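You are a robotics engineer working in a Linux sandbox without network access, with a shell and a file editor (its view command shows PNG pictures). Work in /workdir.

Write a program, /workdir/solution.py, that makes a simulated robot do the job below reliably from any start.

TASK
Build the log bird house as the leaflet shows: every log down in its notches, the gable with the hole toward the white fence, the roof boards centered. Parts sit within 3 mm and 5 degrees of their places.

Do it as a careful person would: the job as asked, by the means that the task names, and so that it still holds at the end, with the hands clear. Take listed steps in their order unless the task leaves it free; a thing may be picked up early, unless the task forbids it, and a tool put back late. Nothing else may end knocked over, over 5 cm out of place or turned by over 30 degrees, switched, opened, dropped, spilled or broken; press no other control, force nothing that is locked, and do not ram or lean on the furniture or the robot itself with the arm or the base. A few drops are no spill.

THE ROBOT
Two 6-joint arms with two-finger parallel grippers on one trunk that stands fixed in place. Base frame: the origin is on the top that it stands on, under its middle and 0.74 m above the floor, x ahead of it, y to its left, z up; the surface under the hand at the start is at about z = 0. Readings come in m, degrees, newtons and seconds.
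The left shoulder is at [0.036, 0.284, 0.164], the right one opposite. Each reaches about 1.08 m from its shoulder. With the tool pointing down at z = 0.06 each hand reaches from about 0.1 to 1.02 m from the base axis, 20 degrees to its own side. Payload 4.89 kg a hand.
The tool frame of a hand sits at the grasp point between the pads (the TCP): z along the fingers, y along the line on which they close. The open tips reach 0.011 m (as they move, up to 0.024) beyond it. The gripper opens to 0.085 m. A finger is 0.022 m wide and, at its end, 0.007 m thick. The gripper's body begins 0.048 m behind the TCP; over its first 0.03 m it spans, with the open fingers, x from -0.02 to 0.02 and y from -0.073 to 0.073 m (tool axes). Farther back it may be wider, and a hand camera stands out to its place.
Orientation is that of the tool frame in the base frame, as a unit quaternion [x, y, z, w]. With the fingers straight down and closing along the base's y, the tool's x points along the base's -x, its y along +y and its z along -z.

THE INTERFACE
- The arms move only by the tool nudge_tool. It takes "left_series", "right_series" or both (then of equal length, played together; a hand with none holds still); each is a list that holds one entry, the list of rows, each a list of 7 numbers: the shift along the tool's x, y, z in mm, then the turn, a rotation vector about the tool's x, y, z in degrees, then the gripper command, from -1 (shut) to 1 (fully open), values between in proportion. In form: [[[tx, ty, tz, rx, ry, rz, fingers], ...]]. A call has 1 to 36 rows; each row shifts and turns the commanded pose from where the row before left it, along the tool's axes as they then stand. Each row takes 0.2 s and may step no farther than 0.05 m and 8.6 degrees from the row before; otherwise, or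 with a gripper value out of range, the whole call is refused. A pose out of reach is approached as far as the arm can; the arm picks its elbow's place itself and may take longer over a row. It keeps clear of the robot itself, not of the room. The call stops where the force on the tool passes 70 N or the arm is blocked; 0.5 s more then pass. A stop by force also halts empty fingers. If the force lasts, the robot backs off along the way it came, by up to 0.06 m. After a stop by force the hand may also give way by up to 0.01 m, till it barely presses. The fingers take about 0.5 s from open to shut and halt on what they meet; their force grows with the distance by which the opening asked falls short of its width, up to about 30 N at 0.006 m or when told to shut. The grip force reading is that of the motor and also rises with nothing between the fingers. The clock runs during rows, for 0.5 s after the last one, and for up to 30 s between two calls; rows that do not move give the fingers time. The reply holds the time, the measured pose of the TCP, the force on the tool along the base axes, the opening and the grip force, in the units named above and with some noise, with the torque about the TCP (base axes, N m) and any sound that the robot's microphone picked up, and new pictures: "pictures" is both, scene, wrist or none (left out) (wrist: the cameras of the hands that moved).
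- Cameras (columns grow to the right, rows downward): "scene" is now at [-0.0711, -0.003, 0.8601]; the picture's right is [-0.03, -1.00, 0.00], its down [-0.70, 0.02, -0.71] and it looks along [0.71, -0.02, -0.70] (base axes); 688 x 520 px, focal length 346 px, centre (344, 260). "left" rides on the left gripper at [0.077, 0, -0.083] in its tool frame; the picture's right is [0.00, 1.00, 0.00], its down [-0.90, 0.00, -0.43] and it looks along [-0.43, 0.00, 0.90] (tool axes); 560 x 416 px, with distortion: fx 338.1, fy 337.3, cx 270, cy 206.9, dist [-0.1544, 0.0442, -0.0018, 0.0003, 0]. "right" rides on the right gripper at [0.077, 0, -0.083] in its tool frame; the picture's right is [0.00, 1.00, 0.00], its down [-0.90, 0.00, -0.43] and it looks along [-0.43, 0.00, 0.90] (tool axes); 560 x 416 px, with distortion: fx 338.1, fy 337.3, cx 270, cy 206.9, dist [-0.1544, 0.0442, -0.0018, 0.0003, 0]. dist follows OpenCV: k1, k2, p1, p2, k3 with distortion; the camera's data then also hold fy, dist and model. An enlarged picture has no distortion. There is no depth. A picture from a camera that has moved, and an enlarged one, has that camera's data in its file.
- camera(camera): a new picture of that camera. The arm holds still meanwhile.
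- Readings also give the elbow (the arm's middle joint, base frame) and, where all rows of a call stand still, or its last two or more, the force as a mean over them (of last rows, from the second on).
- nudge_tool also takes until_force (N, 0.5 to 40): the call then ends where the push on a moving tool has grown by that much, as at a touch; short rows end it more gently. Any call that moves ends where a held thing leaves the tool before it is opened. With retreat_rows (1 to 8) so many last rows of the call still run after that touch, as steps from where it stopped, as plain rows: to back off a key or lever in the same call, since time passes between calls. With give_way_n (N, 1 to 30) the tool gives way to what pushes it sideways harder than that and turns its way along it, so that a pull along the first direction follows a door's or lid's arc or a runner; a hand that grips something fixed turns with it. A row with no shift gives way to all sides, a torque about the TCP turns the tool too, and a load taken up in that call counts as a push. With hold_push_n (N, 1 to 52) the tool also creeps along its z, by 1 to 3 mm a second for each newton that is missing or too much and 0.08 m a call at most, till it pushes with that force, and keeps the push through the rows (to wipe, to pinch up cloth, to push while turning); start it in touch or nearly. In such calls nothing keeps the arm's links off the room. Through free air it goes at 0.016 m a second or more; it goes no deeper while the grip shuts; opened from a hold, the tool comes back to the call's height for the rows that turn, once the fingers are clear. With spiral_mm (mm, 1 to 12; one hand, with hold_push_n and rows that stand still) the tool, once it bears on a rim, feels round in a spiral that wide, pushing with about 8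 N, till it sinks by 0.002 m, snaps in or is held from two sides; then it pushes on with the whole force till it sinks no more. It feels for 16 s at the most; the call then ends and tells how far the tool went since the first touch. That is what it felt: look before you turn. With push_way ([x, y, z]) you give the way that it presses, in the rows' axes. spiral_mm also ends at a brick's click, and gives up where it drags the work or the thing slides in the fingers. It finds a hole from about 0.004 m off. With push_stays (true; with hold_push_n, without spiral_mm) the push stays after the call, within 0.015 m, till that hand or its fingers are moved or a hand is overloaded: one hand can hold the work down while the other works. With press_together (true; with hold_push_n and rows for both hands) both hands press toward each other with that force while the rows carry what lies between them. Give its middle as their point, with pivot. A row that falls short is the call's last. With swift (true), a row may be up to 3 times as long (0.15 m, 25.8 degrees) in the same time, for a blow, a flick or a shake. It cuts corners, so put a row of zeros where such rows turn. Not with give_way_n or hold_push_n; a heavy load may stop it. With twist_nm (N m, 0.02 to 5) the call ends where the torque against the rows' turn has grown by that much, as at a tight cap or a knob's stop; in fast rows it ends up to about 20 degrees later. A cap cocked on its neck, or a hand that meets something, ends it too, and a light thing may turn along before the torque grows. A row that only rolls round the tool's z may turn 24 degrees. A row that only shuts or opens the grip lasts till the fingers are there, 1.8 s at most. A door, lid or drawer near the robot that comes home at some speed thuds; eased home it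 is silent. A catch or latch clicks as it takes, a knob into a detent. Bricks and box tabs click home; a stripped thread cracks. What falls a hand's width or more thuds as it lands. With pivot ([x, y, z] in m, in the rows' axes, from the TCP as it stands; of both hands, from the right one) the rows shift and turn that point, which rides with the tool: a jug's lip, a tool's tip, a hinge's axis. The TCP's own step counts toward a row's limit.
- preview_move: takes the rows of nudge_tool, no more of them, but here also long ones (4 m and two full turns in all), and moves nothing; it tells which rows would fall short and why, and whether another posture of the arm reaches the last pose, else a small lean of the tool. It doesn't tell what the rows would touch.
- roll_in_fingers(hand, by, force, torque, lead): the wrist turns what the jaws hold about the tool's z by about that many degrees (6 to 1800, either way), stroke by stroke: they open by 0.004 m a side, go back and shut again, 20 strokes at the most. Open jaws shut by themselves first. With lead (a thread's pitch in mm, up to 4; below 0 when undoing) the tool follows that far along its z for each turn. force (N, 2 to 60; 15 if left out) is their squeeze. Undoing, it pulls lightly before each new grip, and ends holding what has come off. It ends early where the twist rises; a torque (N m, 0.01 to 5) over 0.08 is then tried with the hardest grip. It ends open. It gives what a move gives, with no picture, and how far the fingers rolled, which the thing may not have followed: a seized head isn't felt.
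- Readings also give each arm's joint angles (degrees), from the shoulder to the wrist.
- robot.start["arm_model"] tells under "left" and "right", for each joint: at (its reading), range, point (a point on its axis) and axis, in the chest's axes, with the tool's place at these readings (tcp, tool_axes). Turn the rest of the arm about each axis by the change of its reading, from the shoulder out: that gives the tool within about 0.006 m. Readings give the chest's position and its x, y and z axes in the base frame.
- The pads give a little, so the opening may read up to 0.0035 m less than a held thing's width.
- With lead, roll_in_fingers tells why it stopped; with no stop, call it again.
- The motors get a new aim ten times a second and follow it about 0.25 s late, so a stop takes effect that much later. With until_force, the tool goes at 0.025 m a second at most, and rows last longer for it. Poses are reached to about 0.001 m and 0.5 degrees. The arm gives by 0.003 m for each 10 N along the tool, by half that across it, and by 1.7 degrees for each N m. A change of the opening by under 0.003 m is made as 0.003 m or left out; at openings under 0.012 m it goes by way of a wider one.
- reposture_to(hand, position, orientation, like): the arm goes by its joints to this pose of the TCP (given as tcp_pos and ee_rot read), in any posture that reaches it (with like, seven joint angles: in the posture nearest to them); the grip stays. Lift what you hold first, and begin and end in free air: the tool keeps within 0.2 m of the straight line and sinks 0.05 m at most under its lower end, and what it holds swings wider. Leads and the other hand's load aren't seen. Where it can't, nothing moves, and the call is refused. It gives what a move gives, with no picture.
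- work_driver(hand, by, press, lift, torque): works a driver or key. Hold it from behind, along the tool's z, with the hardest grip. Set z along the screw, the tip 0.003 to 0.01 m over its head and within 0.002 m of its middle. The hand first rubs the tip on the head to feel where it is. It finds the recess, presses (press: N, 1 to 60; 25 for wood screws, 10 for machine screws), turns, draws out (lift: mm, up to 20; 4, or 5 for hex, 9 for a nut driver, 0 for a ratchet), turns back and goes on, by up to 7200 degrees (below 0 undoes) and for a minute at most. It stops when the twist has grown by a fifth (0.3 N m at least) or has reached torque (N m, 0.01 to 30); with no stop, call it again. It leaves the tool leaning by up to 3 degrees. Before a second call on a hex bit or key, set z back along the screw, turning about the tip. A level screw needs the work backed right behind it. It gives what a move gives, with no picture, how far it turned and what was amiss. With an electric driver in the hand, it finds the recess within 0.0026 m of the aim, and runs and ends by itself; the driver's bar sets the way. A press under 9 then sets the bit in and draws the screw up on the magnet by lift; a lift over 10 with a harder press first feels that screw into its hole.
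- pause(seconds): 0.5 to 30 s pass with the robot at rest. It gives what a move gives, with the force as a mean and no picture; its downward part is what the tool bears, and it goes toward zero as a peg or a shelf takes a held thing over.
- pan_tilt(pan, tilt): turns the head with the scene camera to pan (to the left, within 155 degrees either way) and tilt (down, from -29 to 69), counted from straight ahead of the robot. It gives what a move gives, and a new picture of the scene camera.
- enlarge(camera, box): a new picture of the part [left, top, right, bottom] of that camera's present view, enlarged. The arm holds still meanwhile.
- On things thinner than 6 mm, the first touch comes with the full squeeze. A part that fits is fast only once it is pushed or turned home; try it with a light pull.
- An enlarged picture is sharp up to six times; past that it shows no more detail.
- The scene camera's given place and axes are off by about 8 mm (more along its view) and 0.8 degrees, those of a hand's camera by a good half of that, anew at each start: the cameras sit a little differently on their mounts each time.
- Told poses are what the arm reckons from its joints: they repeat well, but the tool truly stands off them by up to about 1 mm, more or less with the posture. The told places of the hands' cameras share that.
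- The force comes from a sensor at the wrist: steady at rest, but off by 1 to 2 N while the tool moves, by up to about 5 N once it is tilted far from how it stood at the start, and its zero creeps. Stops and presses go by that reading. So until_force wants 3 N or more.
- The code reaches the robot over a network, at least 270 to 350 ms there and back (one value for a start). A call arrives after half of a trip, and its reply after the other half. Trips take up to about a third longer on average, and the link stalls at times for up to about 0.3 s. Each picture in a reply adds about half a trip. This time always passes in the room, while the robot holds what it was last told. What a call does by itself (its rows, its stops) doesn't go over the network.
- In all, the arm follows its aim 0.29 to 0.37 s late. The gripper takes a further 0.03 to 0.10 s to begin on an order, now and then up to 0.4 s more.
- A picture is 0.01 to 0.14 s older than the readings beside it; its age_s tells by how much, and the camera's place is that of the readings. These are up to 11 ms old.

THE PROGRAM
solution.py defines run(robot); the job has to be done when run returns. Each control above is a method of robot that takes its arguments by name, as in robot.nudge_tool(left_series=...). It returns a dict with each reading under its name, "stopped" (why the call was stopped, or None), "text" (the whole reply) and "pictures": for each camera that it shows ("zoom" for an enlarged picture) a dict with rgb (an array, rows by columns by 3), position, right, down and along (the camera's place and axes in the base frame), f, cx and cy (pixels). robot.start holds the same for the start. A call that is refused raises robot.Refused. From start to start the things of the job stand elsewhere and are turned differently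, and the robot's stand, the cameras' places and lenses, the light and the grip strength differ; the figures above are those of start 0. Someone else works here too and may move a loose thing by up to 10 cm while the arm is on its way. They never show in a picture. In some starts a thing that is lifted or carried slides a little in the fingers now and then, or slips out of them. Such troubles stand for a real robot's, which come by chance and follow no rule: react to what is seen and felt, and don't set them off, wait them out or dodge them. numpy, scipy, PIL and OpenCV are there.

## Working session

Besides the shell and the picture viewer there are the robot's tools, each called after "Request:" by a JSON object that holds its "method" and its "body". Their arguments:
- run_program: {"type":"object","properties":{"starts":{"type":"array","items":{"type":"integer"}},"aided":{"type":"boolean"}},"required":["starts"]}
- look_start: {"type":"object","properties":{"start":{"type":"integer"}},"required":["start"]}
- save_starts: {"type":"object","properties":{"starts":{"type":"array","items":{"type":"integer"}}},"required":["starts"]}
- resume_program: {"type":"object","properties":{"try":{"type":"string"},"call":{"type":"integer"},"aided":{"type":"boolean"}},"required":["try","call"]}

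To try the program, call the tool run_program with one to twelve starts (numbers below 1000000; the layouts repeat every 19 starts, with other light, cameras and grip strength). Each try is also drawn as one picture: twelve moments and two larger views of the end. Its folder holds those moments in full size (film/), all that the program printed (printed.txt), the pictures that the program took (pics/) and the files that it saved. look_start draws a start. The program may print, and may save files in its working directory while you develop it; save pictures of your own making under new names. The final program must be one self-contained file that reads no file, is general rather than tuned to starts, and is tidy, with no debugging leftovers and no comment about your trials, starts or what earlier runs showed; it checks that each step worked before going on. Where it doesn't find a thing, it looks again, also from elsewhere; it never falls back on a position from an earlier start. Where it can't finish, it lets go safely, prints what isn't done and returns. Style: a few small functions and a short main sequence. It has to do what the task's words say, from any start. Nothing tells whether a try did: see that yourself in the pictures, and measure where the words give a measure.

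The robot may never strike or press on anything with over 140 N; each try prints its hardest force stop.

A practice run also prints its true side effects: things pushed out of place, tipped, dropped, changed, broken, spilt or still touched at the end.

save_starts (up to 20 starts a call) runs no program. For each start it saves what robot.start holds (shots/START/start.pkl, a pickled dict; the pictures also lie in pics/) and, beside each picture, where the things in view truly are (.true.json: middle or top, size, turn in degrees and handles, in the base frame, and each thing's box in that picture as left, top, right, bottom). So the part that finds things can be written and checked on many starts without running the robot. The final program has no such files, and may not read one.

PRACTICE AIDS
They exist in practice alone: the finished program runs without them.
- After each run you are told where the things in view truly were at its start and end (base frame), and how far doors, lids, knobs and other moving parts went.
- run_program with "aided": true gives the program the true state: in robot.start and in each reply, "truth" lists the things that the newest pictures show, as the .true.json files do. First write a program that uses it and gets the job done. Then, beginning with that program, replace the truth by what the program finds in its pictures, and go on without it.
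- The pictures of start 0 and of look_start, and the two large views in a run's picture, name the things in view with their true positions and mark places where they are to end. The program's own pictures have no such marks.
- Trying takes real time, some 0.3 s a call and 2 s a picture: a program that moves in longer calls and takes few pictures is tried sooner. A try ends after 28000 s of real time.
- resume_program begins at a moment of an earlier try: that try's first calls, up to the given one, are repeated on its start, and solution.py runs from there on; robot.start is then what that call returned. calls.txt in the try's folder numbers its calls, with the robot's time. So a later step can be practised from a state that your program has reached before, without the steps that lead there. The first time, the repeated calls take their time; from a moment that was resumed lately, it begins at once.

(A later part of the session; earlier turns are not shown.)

```bash
cd /workdir; cat src/f_find.py src/g_bench.py
```

```text
# ---------------------------------------------------------------- finding things on the table

CELL = 3 * MM
CELLS = np.stack(np.meshgrid(np.arange(0.38, 1.12, CELL), np.arange(-0.85, 0.85, CELL), [0], indexing='ij'), -1)[:, :, 0]


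def tints(rgb):
    """How surely colours are those of bare wood and of green paint, from -1 to 1."""
    r, g, b = np.moveaxis(np.log(rgb + 8), -1, 0)
    return {'wood': ((r - b - 0.02) / 0.12).clip(-1, 1), 'green': ((g - (r + b) / 2 - 0.15) / 0.08).clip(-1, 1)}


def table_maps(views, known, height):
    """The tints at a height above the table, seen from above; zero where no view shows it."""
    points = CELLS + UP * height
    known = [(shape.crate, pose) for shape, pose in known]
    maps, count = {'wood': 0, 'green': 0}, 1e-6
    for view in views:
        seen = view.shows(points, known)
        count = count + seen
        for name, tint in tints(view.colours(view.project(points))).items():
            maps[name] = maps[name] + tint * seen
    return {name: (total / count).astype(np.float32) for name, total in maps.items()}


def rectangles(tint, length, width):
    """Poses on the table where a rectangle of that size stands out from a map, the clearest first."""
    reach = int(np.hypot(length, width) / 2 / CELL) + 4
    around = np.stack(np.meshgrid(*[np.arange(-reach, reach + 1) * CELL] * 2, [0], indexing='ij'), -1)[:, :, 0]
    yaws, scores = np.arange(-90, 90, 4), []
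    for yaw in yaws:
        x, y, _ = np.moveaxis(abs(apply(turn('z', -yaw), around)), -1, 0)
        inside = (x < length / 2) & (y < width / 2 - 2 * MM)
        flanks = (x < length / 2) & (abs(y - width / 2 - 6 * MM) < 3.5 * MM)
        scores.append(cv2.filter2D(tint, -1, 0.6 * inside / inside.sum() - 0.4 * flanks / flanks.sum()))
    best, yaw = np.max(scores, 0), yaws[np.argmax(scores, 0)]
    while best.max() > 0.4:
        cell = np.unravel_index(best.argmax(), best.shape)
        pose = shift(*CELLS[cell]) @ turn('z', yaw[cell])
        yield pose
        x, y, _ = np.moveaxis(abs(apply(inv(pose), CELLS)), -1, 0)
        best[(x < 0.6 * length) & (y < 0.7 * width)] = 0


def views_showing(views, pose, count, others=()):
    """The few views that show the most of what lies around a pose, from nearest."""
    points = apply(pose, block((-70, 0, 70), (-10, 10), (25,)))
    worth = [view.shows(points, others).sum() / np.linalg.norm(view.pose[:3, 3] - pose[:3, 3]) for view in views]
    return [views[i] for i in np.argsort(worth)[::-1][:count] if worth[i] > 0]


def find_floor(views):
    """The floor's frame, as well as cameras that aren't set yet tell it."""
    for middle in itertools.islice(rectangles(table_maps(views, [], 20 * MM)['wood'], 0.235, 0.18), 3):
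        near = views_showing(views, middle, 3)
        frames = [middle @ turn('z', yaw) @ shift(-17.5 * MM) for yaw in (0, 180)]
        fits = max(([Fit([view], FLOOR, frame, (20, 20, 8, 1, 1, 4)) for view in near] for frame in frames),
                   key=lambda fits: sum(fit.support for fit in fits))
        best = max(fits, key=lambda fit: fit.support)
        if best.match > 0.5:
            return level(best.pose)
    return None


def find_stand(views, x, yaw):
    """The fit of a leaflet stand that stands about x ahead."""
    guesses = [shift(x, y) @ turn('z', yaw + off) for y in np.arange(-0.24, 0.25, 0.06) for off in (-8, 0, 8)]
    fits = [Fit([view], STAND, guess, (35, 35, 4, 0.5, 0.5, 5)) for guess in guesses for view in views]
    best = sorted(fits, key=lambda fit: -fit.support)[:4]
    return max((Fit(views, STAND, level(fit.pose), (12, 12, 2, 0.3, 0.3, 2)) for fit in best), key=lambda fit: fit.support)


def find_rail(views):
    fits = [Fit(views, RAIL_TOP, shift(0, y), (0.1, 30, 5, 0.5, 0.3, 0.5)) for y in np.arange(-0.8, -0.5, 0.05)]
    return max(fits, key=lambda fit: fit.support)


def stands_out(fit, tint):
    """Whether a fitted outline has the tint within it, and less of it around."""
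    inside, outside = (np.concatenate([tints(o.view.colours(o.pixels[None] + o.normals * step))[tint][0] for o in fit.outlines
                                       if len(o.points)]).mean() for step in (-4, 4))
    return inside > 0.4 and inside - outside > 0.4


def fit_part(views, kind, guess, spread, others):
    """The fit of a part. A round one may be rolled, which the fit's pose leaves out."""
    fits = []
    for roll in kind.rolls:
        fits.append(Fit(views, [(kind.shape, turn('x', roll))], guess, spread, others))
        if fits[-1].match > 0.75:
            break
    return max(fits, key=lambda fit: fit.support)


def identify(views, spot, tint, known):
    """The part that explains a bar at a spot best, and its fit."""
    near, fits = views_showing(views, spot, 3, known), []
    for kind in (kind for kind in KINDS if kind.tint == tint):
        for rest in kind.rests:
            guess, spread = spot @ shift(0, -11 * MM * rest[1, 2]) @ rest, np.abs(rest[:3, :3].T) @ [(22, 0.5), (7, 0.5), (2, 4)]
            fits.append((fit_part(near, kind, guess, spread.T.ravel(), known), kind))
    fit, kind = max(fits, key=lambda option: option[0].support)
    return Part(kind, kind.lying(fit.pose), fit.match), fit


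def find_parts(views, known):
    """What looks like parts on the table in the views, apart from the known bodies; the clearest first."""
    found, maps = [], table_maps(views, known, 12 * MM)
    for tint, width in (('wood', 0.022), ('green', 0.038)):
        for spot in itertools.islice(rectangles(maps[tint], 0.16, width), 30):
            part, fit = identify(views, spot, tint, known)
            if fit.match > 0.45 and stands_out(fit, tint) and not part.runs_into(known):
                found.append((fit.support, part))
    return [part for _, part in sorted(found, key=lambda pair: -pair[0])]


def find_again(views, part, others):
    """A part's pose as the views have it, or as it was noted if they don't show that place; None if it is gone."""
    spread = (8, 4, 2, 2, 1.5, 2) if part.perched else (22, 6, 0.5, 0.2, 0.1, 3)
    fit = fit_part(views, part.kind, part.pose, spread, others)
    if len(views) == 1: print('    match %.2f' % fit.match, untwist(inv(part.pose) @ fit.pose) / STEP_UNITS); note('take', views[0], [fit])  #D
    if not fit.outlines:
        return part.pose
    return fit.pose if fit.match > 0.42 and (part.perched or stands_out(fit, part.kind.tint)) else None


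def ring_contrast(view, gable):
    """How clearly a view shows the rim of a hole on a gable's face."""
    face = np.sign(apply(inv(gable), view.pose[:3, 3])[1])
    around = np.linspace(0, 2 * np.pi, 24, endpoint=False)
    rings = np.array([[(r * np.cos(a), 10 * face, 27.6 + r * np.sin(a)) for a in around] for r in (9, 15)]) * MM
    inner, outer = np.log(view.colours(view.project(apply(gable, rings))) + 15)
    return np.median(np.linalg.norm(inner - outer, axis=1))


# ---------------------------------------------------------------- finding a part that has fallen onto other things

def resting_poses(kind, spot, known):
    """Batches of the poses in which a part can come to rest around a spot, on the table or on the known bodies."""
    step, reach, margin = 4 * MM, 40, 25
    offsets, count = np.arange(-reach - margin, reach + margin) * step, 2 * reach
    cells = np.stack(np.meshgrid(spot[0] + offsets, spot[1] + offsets, [0], indexing='ij'), -1)[:, :, 0]
    heights = 1000 * np.max([shape.cover(apply(inv(pose), cells), apply(inv(pose), 1000 * UP)) for shape, pose in known], 0)
    points = kind.shape.edges[:, 0]
    centred = shift(*-points.mean(0))
    points = points[np.unique((points / (8 * MM)).round(), axis=0, return_index=True)[1]]
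    pitches, rolls = range(-55, 56, 5), [0] if kind.is_round else range(-48, 49, 12)
    for rest in (shift(*-rest[:3, 3]) @ rest @ centred for rest in kind.rests):
        underside = points[apply(rest, points)[:, 2] < 0]
        tilts = np.array([turn('y', pitch) @ turn('x', roll) @ rest for pitch in pitches for roll in rolls])
        for turns in (turn('z', yaw) @ tilts for yaw in range(0, 180, 4)):
            lifts = np.zeros((len(turns), count, count), np.float32)
            for lift, under in zip(lifts, apply_each(turns, underside)):
                for (i, j), z in zip((under[:, :2] / step + margin + 0.5).astype(int).tolist(), under[:, 2].tolist()):
                    np.maximum(lift, heights[i:i + count, j:j + count] - z, out=lift)
            lowest = minimum_filter(lifts.reshape(len(pitches), len(rolls), -1), (3, 3, 1)).reshape(lifts.shape)
            k, i, j = np.nonzero(lifts == lowest)
            poses = turns[k]
            poses[:, :3, 3] += cells[i + margin, j + margin] + np.outer(lifts[k, i, j], UP)
            yield rest, poses


def edge_cells(view, points, ends):
    """The direction (one of eight), row and column of short edges in a picture."""
    across, down = np.moveaxis(view.project(ends) - view.project(points), -1, 0)
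    return (np.arctan2(down, across) * 8 / np.pi).round().astype(int) % 8, *view.cells(points)


def new_edges(view, known):
    """For each of eight directions, how clearly a picture shows edges that aren't those of the known bodies."""
    down, across = np.gradient(view.rgb @ TONES, axis=(0, 1))
    contrast = np.array([np.linalg.norm(down * np.cos(a) - across * np.sin(a), axis=-1) for a in np.arange(8) * np.pi / 8])
    contrast = (contrast - np.roll(contrast, 4, 0)).clip(0) / (cv2.blur(view.rgb.mean(-1), (7, 7)) + 25)
    edges, old = edges_of(known), np.zeros(contrast.shape, bool)
    edges = edges[view.shows(edges[:, 0], known)]
    old[edge_cells(view, edges[:, 0], edges[:, 0] + edges[:, 1] * MM)] = True
    contrast[maximum_filter(old, (3, 5, 5), mode='wrap')] = 0
    return maximum_filter(contrast / (contrast + 2 * FAINT), (1, 5, 5))


def stray_guesses(views, kind, spot, known):
    """The resting poses that lay a part's upper edges on the most new edges, the best first."""
    maps, tinted, scored = [new_edges(view, known) for view in views], [tints(view.rgb)[kind.tint] for view in views], []
    for rest, poses in resting_poses(kind, spot, known):
        tint = np.mean([picture[view.cells(apply_each(poses, kind.spine[::2]))] for view, picture in zip(views, tinted)], (0, 2))
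        poses, upward = poses[tint > 0.5], kind.shape.edges[:, 2:] @ rest[2, :3]
        rim = kind.shape.edges[(upward.max(1) > 0.1) & (upward.min(1) < 0.1)][::5]
        points, ends = apply_each(poses, rim[:, 0]), apply_each(poses, rim[:, 0] + rim[:, 1] * MM)
        scored.append((sum(edges[edge_cells(view, points, ends)].mean(1) for view, edges in zip(views, maps)), poses))
    scores, poses = (np.concatenate(column) for column in zip(*scored))
    while scores.max(initial=0) > 0:
        best = poses[scores.argmax()]
        print('      guess %.2f' % (scores.max() / len(views)), untwist(best) / STEP_UNITS)  #D
        yield best
        scores[(np.linalg.norm(poses[:, :3, 3] - best[:3, 3], axis=1) < 0.012) & (abs(poses[:, :3, 0] @ best[:3, 0]) > 0.99)] = 0


def find_stray(views, kind, spot, known):
    """The best fit of a part that lies anyhow around a spot; None if nothing there has its colour."""
    guesses = itertools.islice(stray_guesses(views, kind, spot, known), 12)
    fits = [fit_part(views, kind, guess, (10, 5, 5, 8, 4, 4), known) for guess in guesses]
    print('      fits', [(round(max(fit.support, -999)), round(float(fit.match), 2)) for fit in fits])  #D
    middle = kind.spine * (1, 0, 0) + kind.corners.mean(0)
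    possible = [fit for fit in fits if sum(shape.holds(apply(inv(pose) @ fit.pose, middle)).sum() for shape, pose in known) < 2]
    return max(possible, key=lambda fit: fit.support, default=None)


# ---------------------------------------------------------------- the bench: what stands where, and looking at it

LANES, PARKED = ((0.125, 0), (0.54, 180)), (0.125, 0.22)
LEAFLET_LANE = [(Shape([block((345, 540), (-450, 450), (0, 50))]), shift())]
SWEEPS = [np.array([(x, y * side, 0) for side in (1, -1) for x, y in spots]) for spots in (
    ((0.68, 0.14), (0.92, 0.12), (0.88, 0.42), (0.62, 0.42)), ((0.6, 0.05), (0.8, 0.27), (0.97, 0.25), (0.75, 0.55), (0.5, 0.5)))]
UNSEEN = [(Shape([block((350, 1200), (-700, 700), (0, 70))]), shift())]
AIMS = np.array([pointing(0, 0, 0, *angles) for angles in itertools.product(range(-180, 180, 30), range(-45, 46, 15), range(-45, 46, 15))])


class Bench:
    """The arms, and the things around them as they were last seen."""

    def __init__(self, robot):
        self.left, self.right = self.arms = [Arm(robot, side) for side in SIDES]
        self.floor, self.clearings = None, 0
        self.stands, self.homes, self.rail, self.loose, self.built = [], [], [], [], []

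    def house(self, but=()):
        """The bodies of the floor and of what is built on it, in the floor's frame."""
        return FLOOR + [(place.kind.shape, place.pose) for place in self.built if place not in but]

    def bodies(self, but=(), stands=None):
        bodies = [body for stand in (self.stands if stands is None else stands) for body in moved(stand, STAND)]
        bodies += [] if self.floor is None else moved(self.floor, self.house(but))
        return bodies + [part.body for part in self.loose if part not in but]

    def open_places(self):
        return [place for step in STEPS for place in step if place not in self.built]

    def missing(self):
        return [kind for kind in KINDS if sum(part.kind is kind for part in self.loose) < sum(place.kind is kind for place in self.open_places())]

    def boxes(self, arm, but=(), extra=(), stands=None):
        """All that an arm has to keep clear of: as it is now or, for a plan with these stands, with the other arm at rest."""
        other = self.other(arm)
        return boxes_of(TABLE + self.rail + self.bodies(but, stands) + list(extra)) + other.boxes(other.pose if stands is None else other.rest)

    def other(self, arm):
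        return self.right if arm is self.left else self.left

    def travel(self, arm, goal, extra=()):
        if max(gap(arm.pose, goal) / np.array([MM, 0.3])) > 1:
            stops = arm.route(goal, self.boxes(arm, extra=extra))
            why = arm.follow(*stops) if stops else 'no free way'
            if why or gap(arm.measured, goal)[0] > 0.015:
                raise Trouble(f'the {arm.side} arm did not get through ({why})')

    def take_turn(self, arm):
        """Gets the other arm out of the way."""
        other = self.other(arm)
        self.travel(other, other.rest)

    def clear_hands(self):
        for arm in self.arms:
            self.travel(arm, arm.rest)

    def view_of(self, arm, point, distance, wish=None, toward=None, aside=0):
        """A list with a view of a point from about that far, if there is room: the tool turned as wished, or the sight toward."""
        self.take_turn(arm)
        sight = (LENS @ turn('x', 10) @ turn('y', aside))[:3, 2]
        stretches = np.repeat([1, 1.2, 1.45, 1.8], len(AIMS))
        poses = np.tile(AIMS, (4, 1, 1))
        rays = poses[:, :3, :3] @ sight
        poses[:, :3, 3] = point - rays * (distance * stretches)[:, None] - poses[:, :3, :3] @ LENS[:3, 3]
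        turns = Rotation.from_matrix(poses[:, :3, :3] @ (arm.pose if wish is None else wish)[:3, :3].T).magnitude()
        costs = (turns / ((150 if wish is None else 30) * DEG)) ** 2 + (np.log(stretches) / 0.2) ** 2
        if wish is None:
            costs += (np.arccos((rays @ unit(toward)).clip(-1, 1)) / (15 * DEG)) ** 2
        boxes = self.boxes(arm, extra=UNSEEN)
        for batch in np.array_split(np.argsort(costs), 12):
            for pose in poses[batch[arm.room(poses[batch], boxes) > 0.015][:4]]:
                if arm.route(pose, boxes):
                    self.travel(arm, pose, UNSEEN)
                    arm.asked = 0
                    view = arm.look()
                    view.screens += [(arm.part.kind.shape.crate, arm.pose @ arm.hold)] if arm.part else []
                    return [view]
        return []

    def view_from_above(self, spot, distance):
        return self.view_of(self.nearer(spot), spot, distance, toward=-UP)

    def views_around(self, spot):
        ways = np.array([(-0.2, -0.35, -1), (0.4, 0, -1), (-0.2, 0.35, -1)])
        return [view for way in ways for view in self.view_of(self.nearer(spot - 0.3 * way), spot, 0.33, toward=way)]

    def high_views(self, x, y, z, yaw, tilt):
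        """A view by each hand from a pose that is above anything on the table."""
        views = []
        for arm in self.arms:
            s, arm.asked = SIDES[arm.side], 0
            arm.follow(shift(z=max(0, z - arm.pose[2, 3])) @ arm.pose, pointing(x, y * s, z, yaw * s, tilt))
            views.append(arm.look())
            arm.follow(arm.rest)
        return views

    def find_stands(self):
        if self.stands:
            self.clear_hands()
        views = self.high_views(0.36, 0.23, 0.45, -90, -5)
        fits = [Fit(views, STAND, stand, (12, 12, 2, 0.3, 0.3, 3)) for stand in self.stands]
        print('stands', [(xyyaw(f.pose), round(f.match, 2)) for f in fits])  #D
        if not fits or min(fit.match for fit in fits) < 0.45:
            fits = [find_stand(views, x, yaw) for x, yaw in ((self.stands[0][0, 3] if fits else 0.075, 0), (0.555, 180))]
            print('stands anew', [(xyyaw(f.pose), round(f.match, 2)) for f in fits])  #D
        self.stands = [level(fit.pose) for fit in fits]

    def find_floor(self):
        views = []
        for pose in ((0.68, 0.12, 0.38, 0, 5), (0.73, 0.2, 0.36, -90, 10), (0.6, 0.26, 0.42, 0, 0)):
            views += self.high_views(*pose)
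            self.floor = find_floor(views)
            if self.floor is not None:
                return
        raise Trouble('the floor of the bird house is not found')

    def set_cameras(self):
        """Works out from views of the floor how each camera sits on its hand, and how the arms' reckonings differ."""
        wishes = ((0, 0, 0.42, 22), (60, 30, 0.33, -12), (120, 0, 0.27, 0), (0, -15, 0.42, -22), (-60, 30, 0.33, 12), (-120, 0, 0.27, 0))
        places = []
        for arm in self.arms:
            middle = apply(self.floor, np.array([0.0175, 0, 0.02]))
            views = [view for yaw, tilt, far, aside in wishes for view in self.view_of(arm, middle, far, pointing(0, 0, 0, yaw, tilt), aside=aside)]
            arm.mount, self.floor = calibrate(views, self.floor)
            places.append(self.floor[:3, 3].copy())
            print(arm.side, 'mount', untwist(arm.mount) / np.repeat([MM, DEG], 3), xyyaw(self.floor))  #D
        if np.linalg.norm(places[0] - places[1]) > 6 * MM:
            raise Trouble('the two hands see the floor in different places')
        self.floor[:3, 3] = np.mean(places, 0)
        for arm, place in zip(self.arms, places):
            arm.offset = arm.offset + self.floor[:3, 3] - place

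    def find_house(self):
        """Looks where the house stands now, as someone may have moved it. Returns the views."""
        views, fits = self.views_around(apply(self.floor, UP * 0.05)), []
        for x, y in itertools.product((0, -0.035, 0.035, -0.07, 0.07, -0.105, 0.105), repeat=2):
            fits.append(Fit(views, self.house(), level(self.floor) @ shift(x, y), (20, 20, 0.7, 0.15, 0.15, 5)))
            if fits[-1].match > 0.6:
                break
        fit = max(fits, key=lambda fit: fit.support)
        print('house again', len(views), len(fits), '%.2f' % fit.match, xyyaw(fit.pose))  #D
        if fit.match < 0.4:
            raise Trouble('the house is not found')
        self.floor = level(fit.pose)
        return views

    def sits(self, views, place):
        """Whether the views show a place's part in it."""
        near, far = (Fit(views, [(place.kind.shape, shift())], self.floor @ place.pose, spread, self.bodies([place]))
                     for spread in ((1.2, 1.2, 0.4, 0.3, 0.2, 0.7), (8, 8, 8, 3, 6, 3)))
        fit = far if far.support > near.support + 8 * len(views) else near
        print('    seated %.2f' % fit.match, untwist(inv(self.floor @ place.pose) @ fit.pose) / STEP_UNITS, '%.0f %.0f' % (near.support, far.support))  #D
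        note('seated', views[0], [fit])  #D
        return fit.match > 0.4 and place.holds(inv(self.floor) @ fit.pose)

    def review(self, views):
        """Checks that the parts that were put on last sit in their places."""
        topmost = list(itertools.takewhile(lambda place: place.kind is self.built[-1].kind, self.built[::-1]))
        shifted = [place for place in topmost if not self.sits(views, place)]
        self.built = [place for place in self.built if place not in shifted]
        if shifted:
            raise Trouble(f'the {shifted[0].name} does not sit in its place')

    def nearer(self, point):
        return self.left if point[1] > 0 else self.right

    def find_loose(self, views, sure):
        """Notes the parts that lie on the table in the views; new ones have to match surely. Returns where some seem to cross."""
        if not self.rail:
            rail = find_rail(views)
            self.rail = moved(shift(0, rail.pose[1, 3]), RAIL) if rail.match > 0.4 else []
            print('rail', xyyaw(rail.pose), rail.match)  #D
        known, first = self.bodies(self.loose) + self.rail, len(views)

        def shown(part):
            return any(view.shows(part.spine + UP * 0.02, known).all() for view in views)

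        def stays(old):
            return not shown(old) or find_again(views_showing(views, old.pose, 3, known), old, self.bodies([old])) is not None

        found = find_parts(views, known)
        for part in found:
            if not shown(part) and not any(map(part.might_be, self.loose)):
                views = views + self.view_from_above(part.pose[:3, 3], 0.35)
        found = find_parts(views, known) if len(views) > first else found
        parts, heaps = list(filter(stays, self.loose)), []
        for part in filter(shown, found):
            twin = next(filter(part.matches, self.loose), None)
            others = [other for other in parts if other not in self.loose or not (other is twin or part.might_be(other))]
            if part.runs_into([other.body for other in others]):
                heaps += [] if any(map(part.might_be, parts)) or part.match < 0.55 else [part.pose[:3, 3]]
            elif twin or part.match > sure:
                parts = others + [part]
                if twin:
                    part.ring, part.penalty, part.tried = twin.ring, twin.penalty, twin.tried
        print('loose', len(views), ' | '.join('%s %s %.2f%s' % (p.kind.name[0], xyyaw(p.pose).round(), p.match, 'p' * p.perched + '=' * (p in self.loose) + '*' * (not any(map(p.matches, self.loose)))) for p in parts if shown(p)), 'gone', [xyyaw(p.pose).round() for p in self.loose if not any(map(p.matches, parts))], 'heaps', heaps)  #D
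        self.loose = parts
        return heaps

    def note_stray(self, kind, fit):
        """Notes a part that has fallen right into its place, onto other things or onto the table."""
        filled = [place for place in self.open_places() if place.kind is kind and place.holds(inv(self.floor) @ fit.pose)]
        flat, perched = Part(kind, kind.lying(fit.pose), fit.match), Part(kind, fit.pose, fit.match, perched=True)
        self.built += filled
        self.loose += [] if filled else [flat if abs(flat.spine - perched.spine).max() < 5 * MM else perched]

    def search(self, spot):
        """Notes what lies around a spot. Returns where parts seem to cross."""
        views = self.views_around(spot * (1, 1, 0) + UP * 0.03)
        heaps = self.find_loose(views, 0.7)
        for kind in self.missing():
            keep('stray', views, kind, spot, self)  #D
            fit = find_stray(views, kind, spot, self.bodies() + self.rail)
            print('stray', kind.name, spot, len(views), *([] if fit is None else ['%.2f' % fit.match, untwist(fit.pose) / STEP_UNITS]))  #D
            [note('stray', view, [fit]) for view in views if fit]  #D
            if fit and fit.match > 0.55:
                self.note_stray(kind, fit)
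        return heaps

    def ring_of(self, gable):
        """How clearly a gable's face shows the rim of a hole."""
        middle = apply(gable.pose, np.array([0, 0, 0.03]))
        for arm in (self.nearer(middle), self.other(self.nearer(middle))):
            across = gable.pose[:3, 1] * np.sign(gable.pose[:3, 1] @ (middle - arm.rest[:3, 3]))
            for view in self.view_of(arm, middle, 0.22, toward=across - 0.9 * UP):
                fit = Fit([view], [(GABLE, shift())], gable.pose, (6, 6, 1, 1, 0.5, 3), self.bodies([gable]))
                print('gable', xyyaw(fit.pose), fit.match, 'ring', ring_contrast(view, fit.pose))  #D
                if fit.match > 0.5:
                    return ring_contrast(view, fit.pose)
        raise Trouble('the face of a gable cannot be seen')

    def find_holes(self):
        gables = [part for part in self.loose if part.kind is GABLE_END]
        wanted = [place.hole for place in self.open_places() if place.kind is GABLE_END]
        for gable in gables if len(wanted) > 1 else ():
            gable.ring = gable.ring or self.ring_of(gable)
        for gable in gables if wanted else ():
            gable.hole = wanted[0] if len(wanted) == 1 else gable.ring > max([other.ring for other in gables if other is not gable] or [0.25])

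    def take_stock(self, spots):
        """Searches the spots for loose parts and, while some are missing, the whole table: from above, then closely."""
        heaps = [heap for spot in spots for heap in self.search(spot)]
        for sweep in SWEEPS:
            if self.missing():
                heaps += self.find_loose([view for spot in sweep for view in self.view_from_above(spot, 0.45)], 0.45)
        for spot in [*heaps[:3], self.floor[:3, 3], *SWEEPS[0]]:
            if self.missing():
                self.search(spot)
        self.find_holes()

    def lane(self, index, start, goal):
        """The poses through which a stand is carried: set straight, then sideways."""
        x, yaw = LANES[index]
        stops = [start, *(shift(x, end[1, 3]) @ turn('z', yaw) for end in (start, goal)), goal]
        return [pose for a, b in zip(stops, stops[1:]) for pose in between(a, b, 0.014)]

    def parkings(self):
        """Poses for the stands: as they stand, and as far to either side as there is room."""
        around = boxes_of(self.rail + self.bodies(stands=[]))

        def farthest(index, way):
            (x, yaw), stand = LANES[index], self.stands[index]
            goals = (shift(x, y) @ turn('z', yaw) for y in np.linspace(way * PARKED[index], 0, 9))
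            return next((goal for goal in goals if shape_clearance(
                STAND[1][0], np.array(self.lane(index, stand, goal)), around).min() > 5 * MM), stand)

        return [self.stands] + [[farthest(0, way), farthest(1, way)] for way in (1, -1)]

    def carry_stand(self, index, goal):
        """Lifts a stand by the top edge of its card and sets it down at the goal."""
        start, options = self.stands[index], []
        for arm, yaw in itertools.product(self.arms, (90, -90)):
            grasp, rooms = STAND[0][1] @ shift(1.5 * MM, 0, 0.3) @ turn('z', yaw) @ DOWN, []
            for stand in self.lane(index, start, goal)[::4] + [goal]:
                stands = [stand if i == index else other for i, other in enumerate(self.stands)]
                tools = np.array([stand @ grasp, stand @ grasp @ shift(z=-0.05)])
                rooms.append(arm_clearance(arm.side, tools, self.boxes(arm, stands=stands)).min())
            options.append((min(rooms), arm, grasp))
        print('stand options', np.array([o[0] for o in options]) * 1000)  #D
        room, arm, grasp = max((option for option in options if not option[1].part), key=lambda option: option[0])
        if room < 0:
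            raise Trouble('a stand is out of reach')
        self.take_turn(arm)
        arm.asked = 0.04
        self.travel(arm, start @ grasp @ shift(z=-0.05))
        if not arm.follow(start @ grasp, pace=0.3, until_force=6):
            arm.grip(0)
            lift, lane = shift(z=0.012), self.lane(index, start, goal)
            if MM < arm.width < 6 * MM and not arm.play([lift @ stand @ grasp for stand in [start, start, *lane, goal]]):
                arm.follow(goal @ grasp, pace=0.15)
                self.stands[index] = goal
        arm.grip(0.04)
        arm.follow(arm.pose @ shift(z=-0.05), pace=0.5)

    def park(self, goals):
        """Moves the stands; the far one makes way first, and the near one comes home first."""
        for _ in range(4):
            wrong = [i for i, goal in enumerate(goals) if max(gap(self.stands[i], goal) / np.array([0.015, 4])) > 1]
            if not wrong:
                return
            for index in wrong if goals is self.homes else wrong[::-1]:
                self.carry_stand(index, goals[index])
                if self.stands[index] is not goals[index]:
                    break
            self.find_stands()
        raise Trouble('the stands do not go where they should')
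```

```bash
cd /workdir; cat src/h_choose.py; cat dev/hook.py dev/build.py dev/replay.py dev/t_hold2.py dev/roof2.py
```

```text
# ---------------------------------------------------------------- choosing what to do next

TAKE_SPARE, TAKE_RISE = 10, 0.065
PUT_SPARE, PUT_RISE = 5, 0.028
MEET_SPARE, MEET_RISE = 14, 0.045
PARKING, DETOUR = 5, 14
PRESSES = np.array([pointing(0, 0, 0, yaw, tilt) @ shift(11 * MM, 0, -fingertip(0)) for yaw in range(-180, 180, 15) for tilt in (10, 20, 30, 40, 50)])


def put_costs(bench, arm, place, grasps, stands):
    """How cramped each grasp is at a place, for each of the part's turns."""
    costs = np.full((len(place.kind.turns), len(grasps)), np.inf)
    frames, upright = bench.floor @ place.release @ place.kind.turns, grasps.way[:, 2] > 0.98
    boxes = bench.boxes(arm, [part for part in bench.loose if part.perched], stands=stands)
    costs[:, upright] = cramp(arm.side, frames[:, None], grasps[upright], boxes, PUT_SPARE, PUT_RISE)
    return costs


def prospects(bench, arm, place, stands):
    """The cost of each grasp for a place: to put the part in with it, or to take a detour to a better grasp."""
    grasps = place.kind.grasps
    return np.minimum(put_costs(bench, arm, place, grasps, stands).min(0) + grasps.cost, DETOUR + 0.3 * grasps.cost)


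def choose_grasp(bench, offers):
    """The cost and the best among offers of (costs of the grasps, the stands' parking, arm, part).

    The best is given as the parking, the arm, the part, its frame in the fingers, and the grasp.
    """
    bound, choice = np.inf, None
    for costs, stands, arm, part in sorted(offers, key=lambda offer: offer[0].min()):
        kind, count = part.kind, len(costs)
        angles = (0, -8, 8, -15, 15) if kind.is_round else (0,)
        leans = np.array([flip @ turn('x', angle) for angle in angles for flip in kind.turns])
        frames, boxes = part.pose @ leans, bench.boxes(arm, [part], stands=stands)
        costs = costs + np.repeat(np.abs(angles) / 2, len(kind.turns))[:, None]
        tools = frames[:, None] @ kind.grasps.tool
        for missed in part.tried:
            costs += 8 * (np.linalg.norm((tools - missed)[..., :3, 2:] * (0.08, 1), axis=(2, 3)) < 0.018)
        costs[tools[..., 2, 2] > -0.45] = np.inf
        bound, best = cheapest(costs.ravel(), lambda i: cramp(
            arm.side, frames[i // count], kind.grasps[i % count], boxes, TAKE_SPARE, TAKE_RISE), bound)
        if best is not None:
            choice = stands, arm, part, leans[best // count], kind.grasps[best % count]
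    return bound, choice


def choose_part(bench, places, hemmed):
    """The easiest start on one of the places. Parts that lie on other things or will be hemmed in go first."""
    offers = []
    for arm, stands in itertools.product(bench.arms, bench.parkings()):
        later = {place: prospects(bench, arm, place, stands) + PARKING * (stands is not bench.stands) for place in places}
        for part in bench.loose:
            fitting = [later[place] for place in places if part.fits(place)]
            if fitting and len(part.tried) < 3 + 2 * part.perched:
                haste = 40 if part.perched else 3 * min(hemmed.get(part, 0), 10)
                offers.append((np.min(fitting, 0) + part.penalty - haste, stands, arm, part))
    cost, choice = choose_grasp(bench, offers)
    print('  cost %.1f' % (cost - choice[2].penalty + 3 * min(hemmed.get(choice[2], 0), 10)) if choice else '  none', 'park' * bool(choice and choice[0] is not bench.stands))  #D
    return choice


def choose_drag(bench, part, gain=-np.inf):
    """The parking, the arm, the tool's pose on an end of a part, and a shift that gains reach and room for it; or None."""
    def badness(point, room):
        return max(np.hypot(*(abs(point) - (0.06, 0.42, 0))[:2]) + point[0], 1.55) - 4 * min(room, 0.025)

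    shape, options = part.kind.shape, []
    along, around = shape.edges[:, 0, 0], apply(part.pose, shape.edges[:, 0])
    others = boxes_of(bench.rail + bench.bodies([part], bench.stands + bench.homes) + LEAFLET_LANE)
    for end, heading, length in itertools.product((1, -1), range(-90, 91, 15), (0.04, 0.08, 0.12, 0.16, 0.2)):
        point = around[abs(along - 0.8 * end * along.max()) < 6 * MM].mean(0)
        point[2] = around[np.linalg.norm((around - point)[:, :2], axis=1) < 0.032, 2].max()
        way = (level(part.pose) @ turn('z', heading))[:3, 0] * end * length
        rooms = shape_clearance(shape, np.array([shift(*way * share) @ part.pose for share in np.linspace(0, 1, 11)]), others)
        free = rooms.min() > min(3 * MM, rooms[0] - MM) and rooms[-1] > 3 * MM and way[0] < max(5 * MM, 0.92 - part.pose[0, 3])
        if free and badness(point, rooms[0]) - badness(point + way, rooms[-1]) > gain:
            options.append((badness(point + way, rooms[-1]) + 0.2 * length, point, shift(*way)))
    for _, point, move in sorted(options, key=lambda option: option[0]):
        touches = shift(*point) @ PRESSES
        for stands, arm in itertools.product(bench.parkings(), bench.arms):
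            boxes = bench.boxes(arm, [part], stands=stands)
            room = np.min([np.minimum(arm_clearance(arm.side, poses, boxes), shape_clearance(fingers(0), poses, boxes))
                           for rise in (0, TAKE_RISE) for share in (0, 0.5, 1) for poses in [shift(*move[:3, 3] * share + UP * rise) @ touches]], 0)
            if room.max() > 4 * MM:
                return stands, arm, touches[room.argmax()], move
    return None


def any_grasp(bench, part, parking=PARKING):
    """The cost and the choice of the easiest way to take a part at all."""
    return choose_grasp(bench, [(part.kind.grasps.cost + parking * (stands is not bench.stands), stands, arm, part)
                                for arm, stands in itertools.product(bench.arms, bench.parkings())])


def hemmed_in(bench):
    """For the parts next to the floor, how hard they will be to take once the house stands."""
    later = copy.copy(bench)
    later.built, later.loose = bench.built + bench.open_places(), []
    near = [part for part in bench.loose if clearance(part.spine[None], boxes_of(moved(bench.floor, FLOOR)), 1) < 0.1]
    return {part: any_grasp(later, part, 0)[0] for part in near if not part.perched}


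def held_grasp(arm):
    """The grasp that an arm has on its part, as a list of one."""
    tool = inv(arm.hold)
    return np.rec.array([(tool, unit(-tool[:3, 2] * (0, 1, 1)), round(arm.width / MM), 0)], GRASP)


def choose_place(bench, arm, places):
    """The place, the farther one if there is a choice, and the turn with which an arm can put its part in; or None."""
    shoulder = np.array([0.06, 0.42 * SIDES[arm.side]])
    for place in sorted(filter(arm.part.fits, places), key=lambda place: -np.linalg.norm((bench.floor @ place.pose)[:2, 3] - shoulder)):
        costs = put_costs(bench, arm, place, held_grasp(arm), bench.stands)[:, 0]
        if np.isfinite(costs.min()):
            return place, place.kind.turns[costs.argmin()]
    return None


def meetings(left, right):
    """Frames for a part that the hands meet at, low ones first; left and right are the tools' poses on the part."""
    wrists = [apply(tool, -WRIST * UP) for tool in (left, right)]
    y = unit(wrists[0] - wrists[1])
    x = unit(np.cross(y, -left[:3, 2] - right[:3, 2]))
    middle = shift(*(left[:3, 3] + right[:3, 3]) / 2)
    middle[:3, :3] = np.column_stack([x, y, np.cross(x, y)])
    return [shift(x, 0, z) @ turn('y', tilt) @ inv(middle) for z in (0.12, 0.2, 0.3) for x in (0.62, 0.7) for tilt in (0, -25, 25)]


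def choose_meeting(bench, giver, places):
    """The frame at which the other hand takes a part over, the part's turn in that hand, and its grasp."""
    taker, kind, held = bench.other(giver), giver.part.kind, inv(giver.hold)
    later = np.min([prospects(bench, taker, place, bench.stands) for place in places if giver.part.fits(place)], 0)
    around = boxes_of(TABLE + bench.rail + bench.bodies())
    hand = hand_boxes(held, giver.width + MEET_SPARE * MM) + [capsule_box(*apply(held, np.outer((-0.125, -0.28), UP)), 0.04)]
    for index in np.argsort(np.tile(later, len(kind.turns)), kind='stable'):
        flip, grasp = kind.turns[index // len(later)], kind.grasps[index % len(later)]
        tools = np.array([flip @ grasp.tool @ shift(z=-back) for back in (0, MEET_RISE)])
        if grasp.way[2] < 0.98 or min(shape_clearance(shape, tools, hand).min() - need
                                      for shape, need in ((fingers(grasp.width + MEET_SPARE), 7 * MM), (PALM, 12 * MM))) < 0:
            continue
        for frame in meetings(*(held, tools[0])[::SIDES[giver.side]]):
            giving = frame @ np.array([held, held @ shift(z=-MEET_RISE)])
            if giver.room(giving, around).min() > 0.01 and taker.room(frame @ tools, around).min() > 0.01 and \
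                    arm_clearance(taker.side, frame @ tools, arm_boxes(giver.side, giving[0], giver.width)).min() > 0:
                print('  meeting cost %.1f' % later[index % len(later)])  #D
                return frame, flip, grasp
    raise Trouble(f'the hands find no way to pass the {kind.name}')


def choose_spot(bench, arm):
    """A frame on the bare table at which an arm can set its part down; best one from which it can go straight to its place."""
    kind, grasp = arm.part.kind, held_grasp(arm)
    rest = kind.rest(45 * round(np.arctan2(*grasp.way[0, 1:]) / (45 * DEG)))
    grid = itertools.product(np.arange(0.62, 0.92, 0.03), np.arange(-0.56, 0.45, 0.04), range(0, 360, 30))
    frames = np.array([shift(x, y) @ turn('z', yaw) @ rest for x, y, yaw in grid])
    costs = np.linalg.norm(frames[:, :2, 3] - arm.pose[:2, 3], axis=1) / 0.2 + frames[:, 0, 3] / 0.1
    things = boxes_of(bench.rail + bench.bodies(stands=bench.stands + bench.homes) + LEAFLET_LANE)
    things += [(back, half, 0.04) for back, half, _ in boxes_of(moved(bench.floor, FLOOR))]
    room = shape_clearance(kind.shape, frames, things)
    costs += np.where(room > 0.008, 20 * (1 - room / 0.025).clip(0), np.inf)
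    place = next(filter(arm.part.fits, bench.open_places()))
    options = [(prospects(bench, taker, place, stands) + PARKING * (stands is not bench.stands), taker, stands)
               for taker, stands in itertools.product(bench.arms, bench.parkings())]
    later, taker, stands = min(options, key=lambda option: option[0].min())
    now, then = bench.boxes(arm, stands=bench.stands), bench.boxes(taker, stands=stands)

    def further(batch):
        again = cramp(taker.side, frames[batch, None] @ kind.turns, kind.grasps[[later.argmin()]], then, TAKE_SPARE, TAKE_RISE)
        return cramp(arm.side, shift(z=5 * MM) @ frames[batch], grasp, now, TAKE_SPARE, TAKE_RISE) + again.min(1).clip(None, DETOUR)

    best = cheapest(costs, further)[1]
    if best is None:
        raise Trouble(f'there is no free spot for the {kind.name}')
    return frames[best]


# ---------------------------------------------------------------- dev only
import pickle as _pickle


class _Recorder:
    def __init__(self, robot):
        self._robot, self.start, self.Refused = robot, robot.start, robot.Refused
        self._file = open('log.pkl', 'wb')
        self._n = 0
        self._save('start', {}, robot.start)

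    def _save(self, name, args, reply):
        slim = dict(reply)
        slim['pictures'] = {c: {k: v for k, v in p.items() if k != 'rgb'} for c, p in reply.get('pictures', {}).items()}
        _pickle.dump((name, args, slim), self._file)
        self._file.flush()

    def __getattr__(self, name):
        def call(**args):
            reply = getattr(self._robot, name)(**args)
            self._n += 1
            self._save(name, args, reply)
            text = reply.get('text', '')
            odd = [l for l in text.split('\n') if any(w in l for w in ('leant', 'stopped', 'thud', 'sound', 'short', 'heard'))]
            if odd:
                print('  [call %d t=%s] %s' % (self._n, reply.get('t'), ' | '.join(odd)))
            return reply
        return call


def xyyaw(p):
    return np.array([p[0, 3] * 1000, p[1, 3] * 1000, np.degrees(np.arctan2(p[1, 0], p[0, 0]))]).round(1)


def dump(bench, name='state.pkl', **more):
    _pickle.dump(dict(**more, floor=bench.floor, stands=bench.stands, homes=bench.homes, built=[(p.name, p.pose) for p in bench.built], rail=[p for _, p in bench.rail], mounts={a.side: a.mount for a in bench.arms}, offsets={a.side: a.offset for a in bench.arms}, arms={a.side: (a.pose, a.asked, a.bias) for a in bench.arms},
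                      loose=[(p.kind.name, p.pose, p.hole, p.ring, p.perched) for p in bench.loose]), open(name, 'wb'))


def descr(kind, grasp):
    G = grasp.tool
    z = G[:3, 2] @ grasp.way
    s = G[0, 3] + G[0, 2] * (-((G[:3, 3] - UP * (0.03 if kind is GABLE_END else 0)) @ grasp.way) / z)
    return '%+d/%+d%s' % (round(s * 1000), round(np.degrees(np.arcsin(-G[0, 2]))), '' if grasp.way[2] > 0.99 else '/r%d' % round(np.degrees(np.arctan2(-grasp.way[1], grasp.way[2]))))


_notes = itertools.count()


def note(name, view, fits):
    im = cv2.resize(view.rgb.clip(0, 255).astype(np.uint8), None, fx=2, fy=2, interpolation=cv2.INTER_CUBIC)
    for fit, good in zip(fits, ((0, 255, 255), (0, 255, 0), (255, 255, 0))):
        for o in fit.outlines:
            if o.view is view:
                for p, f, c in zip(o.pixels, *o.nearest_edges(1.2)):
                    q = (p + 0.5) * 2 - 0.5
                    cv2.circle(im, (int(q[0] * 16), int(q[1] * 16)), 20, good if abs(f) < 1 and c > 0.5 else (255, 0, 0), -1, cv2.LINE_AA, 4)
    cv2.imwrite('n%03d_%s.jpg' % (next(_notes), name), im[:, :, ::-1])


_look = Arm.look


def _tagged(self):
    view = _look(self)
    view.tag = (ROBOT._n, self.side, self.mount, self.offset, self.width)
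    return view


Arm.look = _tagged


def keep(name, views, kind, spot, bench):
    dump(bench, '%s%d_%s.pkl' % (name, ROBOT._n, kind.name.split()[0]), views=[v.tag for v in views], kind=kind.name, spot=spot)


_run = run
_print, _out = print, open('out.txt', 'w')


def print(*args):
    text = ' '.join(map(str, args))
    _out.write(text + '\n')
    _out.flush()
    if text[:1].isupper():
        _print(text[:200])


def run(robot):
    np.set_printoptions(precision=2, suppress=True, linewidth=170)
    global ROBOT
    ROBOT = _Recorder(robot)
    _run(ROBOT)
import sys,glob,re
parts=sys.argv[1:]
src=sorted(glob.glob('/workdir/src/*.py'))
if parts and len(parts[0])==1: src=[f for f in src if f.split('/')[-1][0]<=parts[0]]; parts=parts[1:]
text=''.join(open(f).read() for f in src+['/workdir/dev/%s.py'%p for p in parts])
if not parts: text=''.join(l for l in text.splitlines(True) if not l.rstrip().endswith('#D'))
open('/workdir/solution.py','w').write(text)
# replays a run's own solution.py against its log, and saves the inputs of see_hold
import sys,os,tempfile; sys.path.insert(0,'/workdir/dev')
from rec import *
import numpy as np
run=sys.argv[1]; L=load_log(run); os.chdir(tempfile.mkdtemp())
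class Done(BaseException): pass
class Robot:
    Refused=type('Refused',(Exception,),{}); start=L[0][2]; n=0
    def nudge_tool(s,**a):
        s.n+=1
        if s.n>=len(L) or set(a)!=set(L[s.n][1]): raise Done
        return L[s.n][2]
G={}; exec(open(f'/workdir/runs/{run}/solution.py').read(),G); R=Robot(); out=[]
G['note']=lambda *a:None; G['_print']=lambda *a:None
sh=G['see_hold']
def see_hold(arm,fresh=False):
    rec=dict(side=arm.side,kind=arm.part.kind.name,hold=arm.hold.copy(),fresh=fresh,mount=arm.mount,offset=arm.offset,call=R.n+1)
    out.append(rec)
    try: return sh(arm,fresh)
    finally: rec.update(after=arm.hold.copy(),width=arm.width)
G['see_hold']=see_hold
try: G['run'](R)
except Done: print('diverged at',R.n)
pickle.dump(out,open(f'/workdir/runs/{run}/holds.pkl','wb')); print(run,R.n,len(L),len(out))
exec(open('/workdir/dev/t_hold.py').read())
import builtins
for run in sys.argv[1:]:
    n=0; T=0
    for a in holds(run):
        lines=[]
        print=lambda *x: lines.append(' '.join(map(str,x)))
        t=time.time()
        try: see_hold(a,a.rec['fresh'])
        except Trouble as e: lines.append(str(e))
        d=gap(a.hold,a.rec['after']); n+=1; T+=time.time()-t
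        if d[0]>0.5*MM or d[1]>0.5: builtins.print(run[4:],a.rec['call'],a.rec['kind'][:5],'F' if a.rec['fresh'] else '-','%.1f %.1f'%(d[0]/MM,d[1]),'%.1fs'%(time.time()-t),' '.join(' '.join(lines).split())[:150])
    builtins.print(run,n,T)
# boards measured against the ridge log (same height, same length) in the last three close views; +x = away from the robot
exec(open('/workdir/dev/roof.py').read().split('for run in sys.argv')[0])
allv=[]
for run in sys.argv[1:]:
    n=int(run.split('start')[1]); fs=sorted(glob.glob(f'/workdir/runs/{run}/pics/*_[lr]*.png'),key=lambda f:int(f.split('/')[-1].split('_')[0]))
    floor=floor_of(n); mid=apply(floor,UP*0.05); near=[]; sgn=np.sign(floor[0,0])
    for f in fs[::-1][:14]:
        v=view(f); d=np.linalg.norm(v.pose[:3,3]-mid)
        if 0.3<d<0.62 and unit(mid-v.pose[:3,3])@v.pose[:3,2]>0.93 and len(near)<3: near.append(v)
    parts=[(p.kind.shape,p.pose) for p in places]; tops=places[-5:]
    per=[]
    for v in near:
        whole=Fit([v],FLOOR+parts,floor,(15,15,8,1,1,3)); whole=Fit([v],FLOOR+parts,whole.pose,(3,3,3,1,1,1))
        v.pose=floor@inv(whole.pose)@v.pose
    def along(bodies,pose,but,views):
        others=moved(floor,[b for b in FLOOR+parts if not any(b[1] is q for q in but)])
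        fit=Fit(views,bodies,floor@pose,(5,2,1,1,0.3,1),others)
        return (inv(floor)@fit.pose-pose)[0,3]/MM*sgn,fit.doubt[0]/MM
    xs=np.array([along([(p.kind.shape,shift())],p.pose,[p.pose],near) for p in tops])
    fl=along(FLOOR,shift(),[b[1] for b in FLOOR],near)
    each=np.array([[along([(p.kind.shape,shift())],p.pose,[p.pose],[v])[0] for p in tops] for v in near])
    builtins.print(run,len(near),'ridge-floor %.1f'%(xs[0,0]-fl[0]),'boards-ridge',xs[1:,0]-xs[0,0],'doubt',xs[:,1],'per view',*(each[:,1:]-each[:,:1]),flush=True); allv.append(xs[1:,0]-xs[0,0])
builtins.print(np.mean(allv,0),np.std(allv,0))
```

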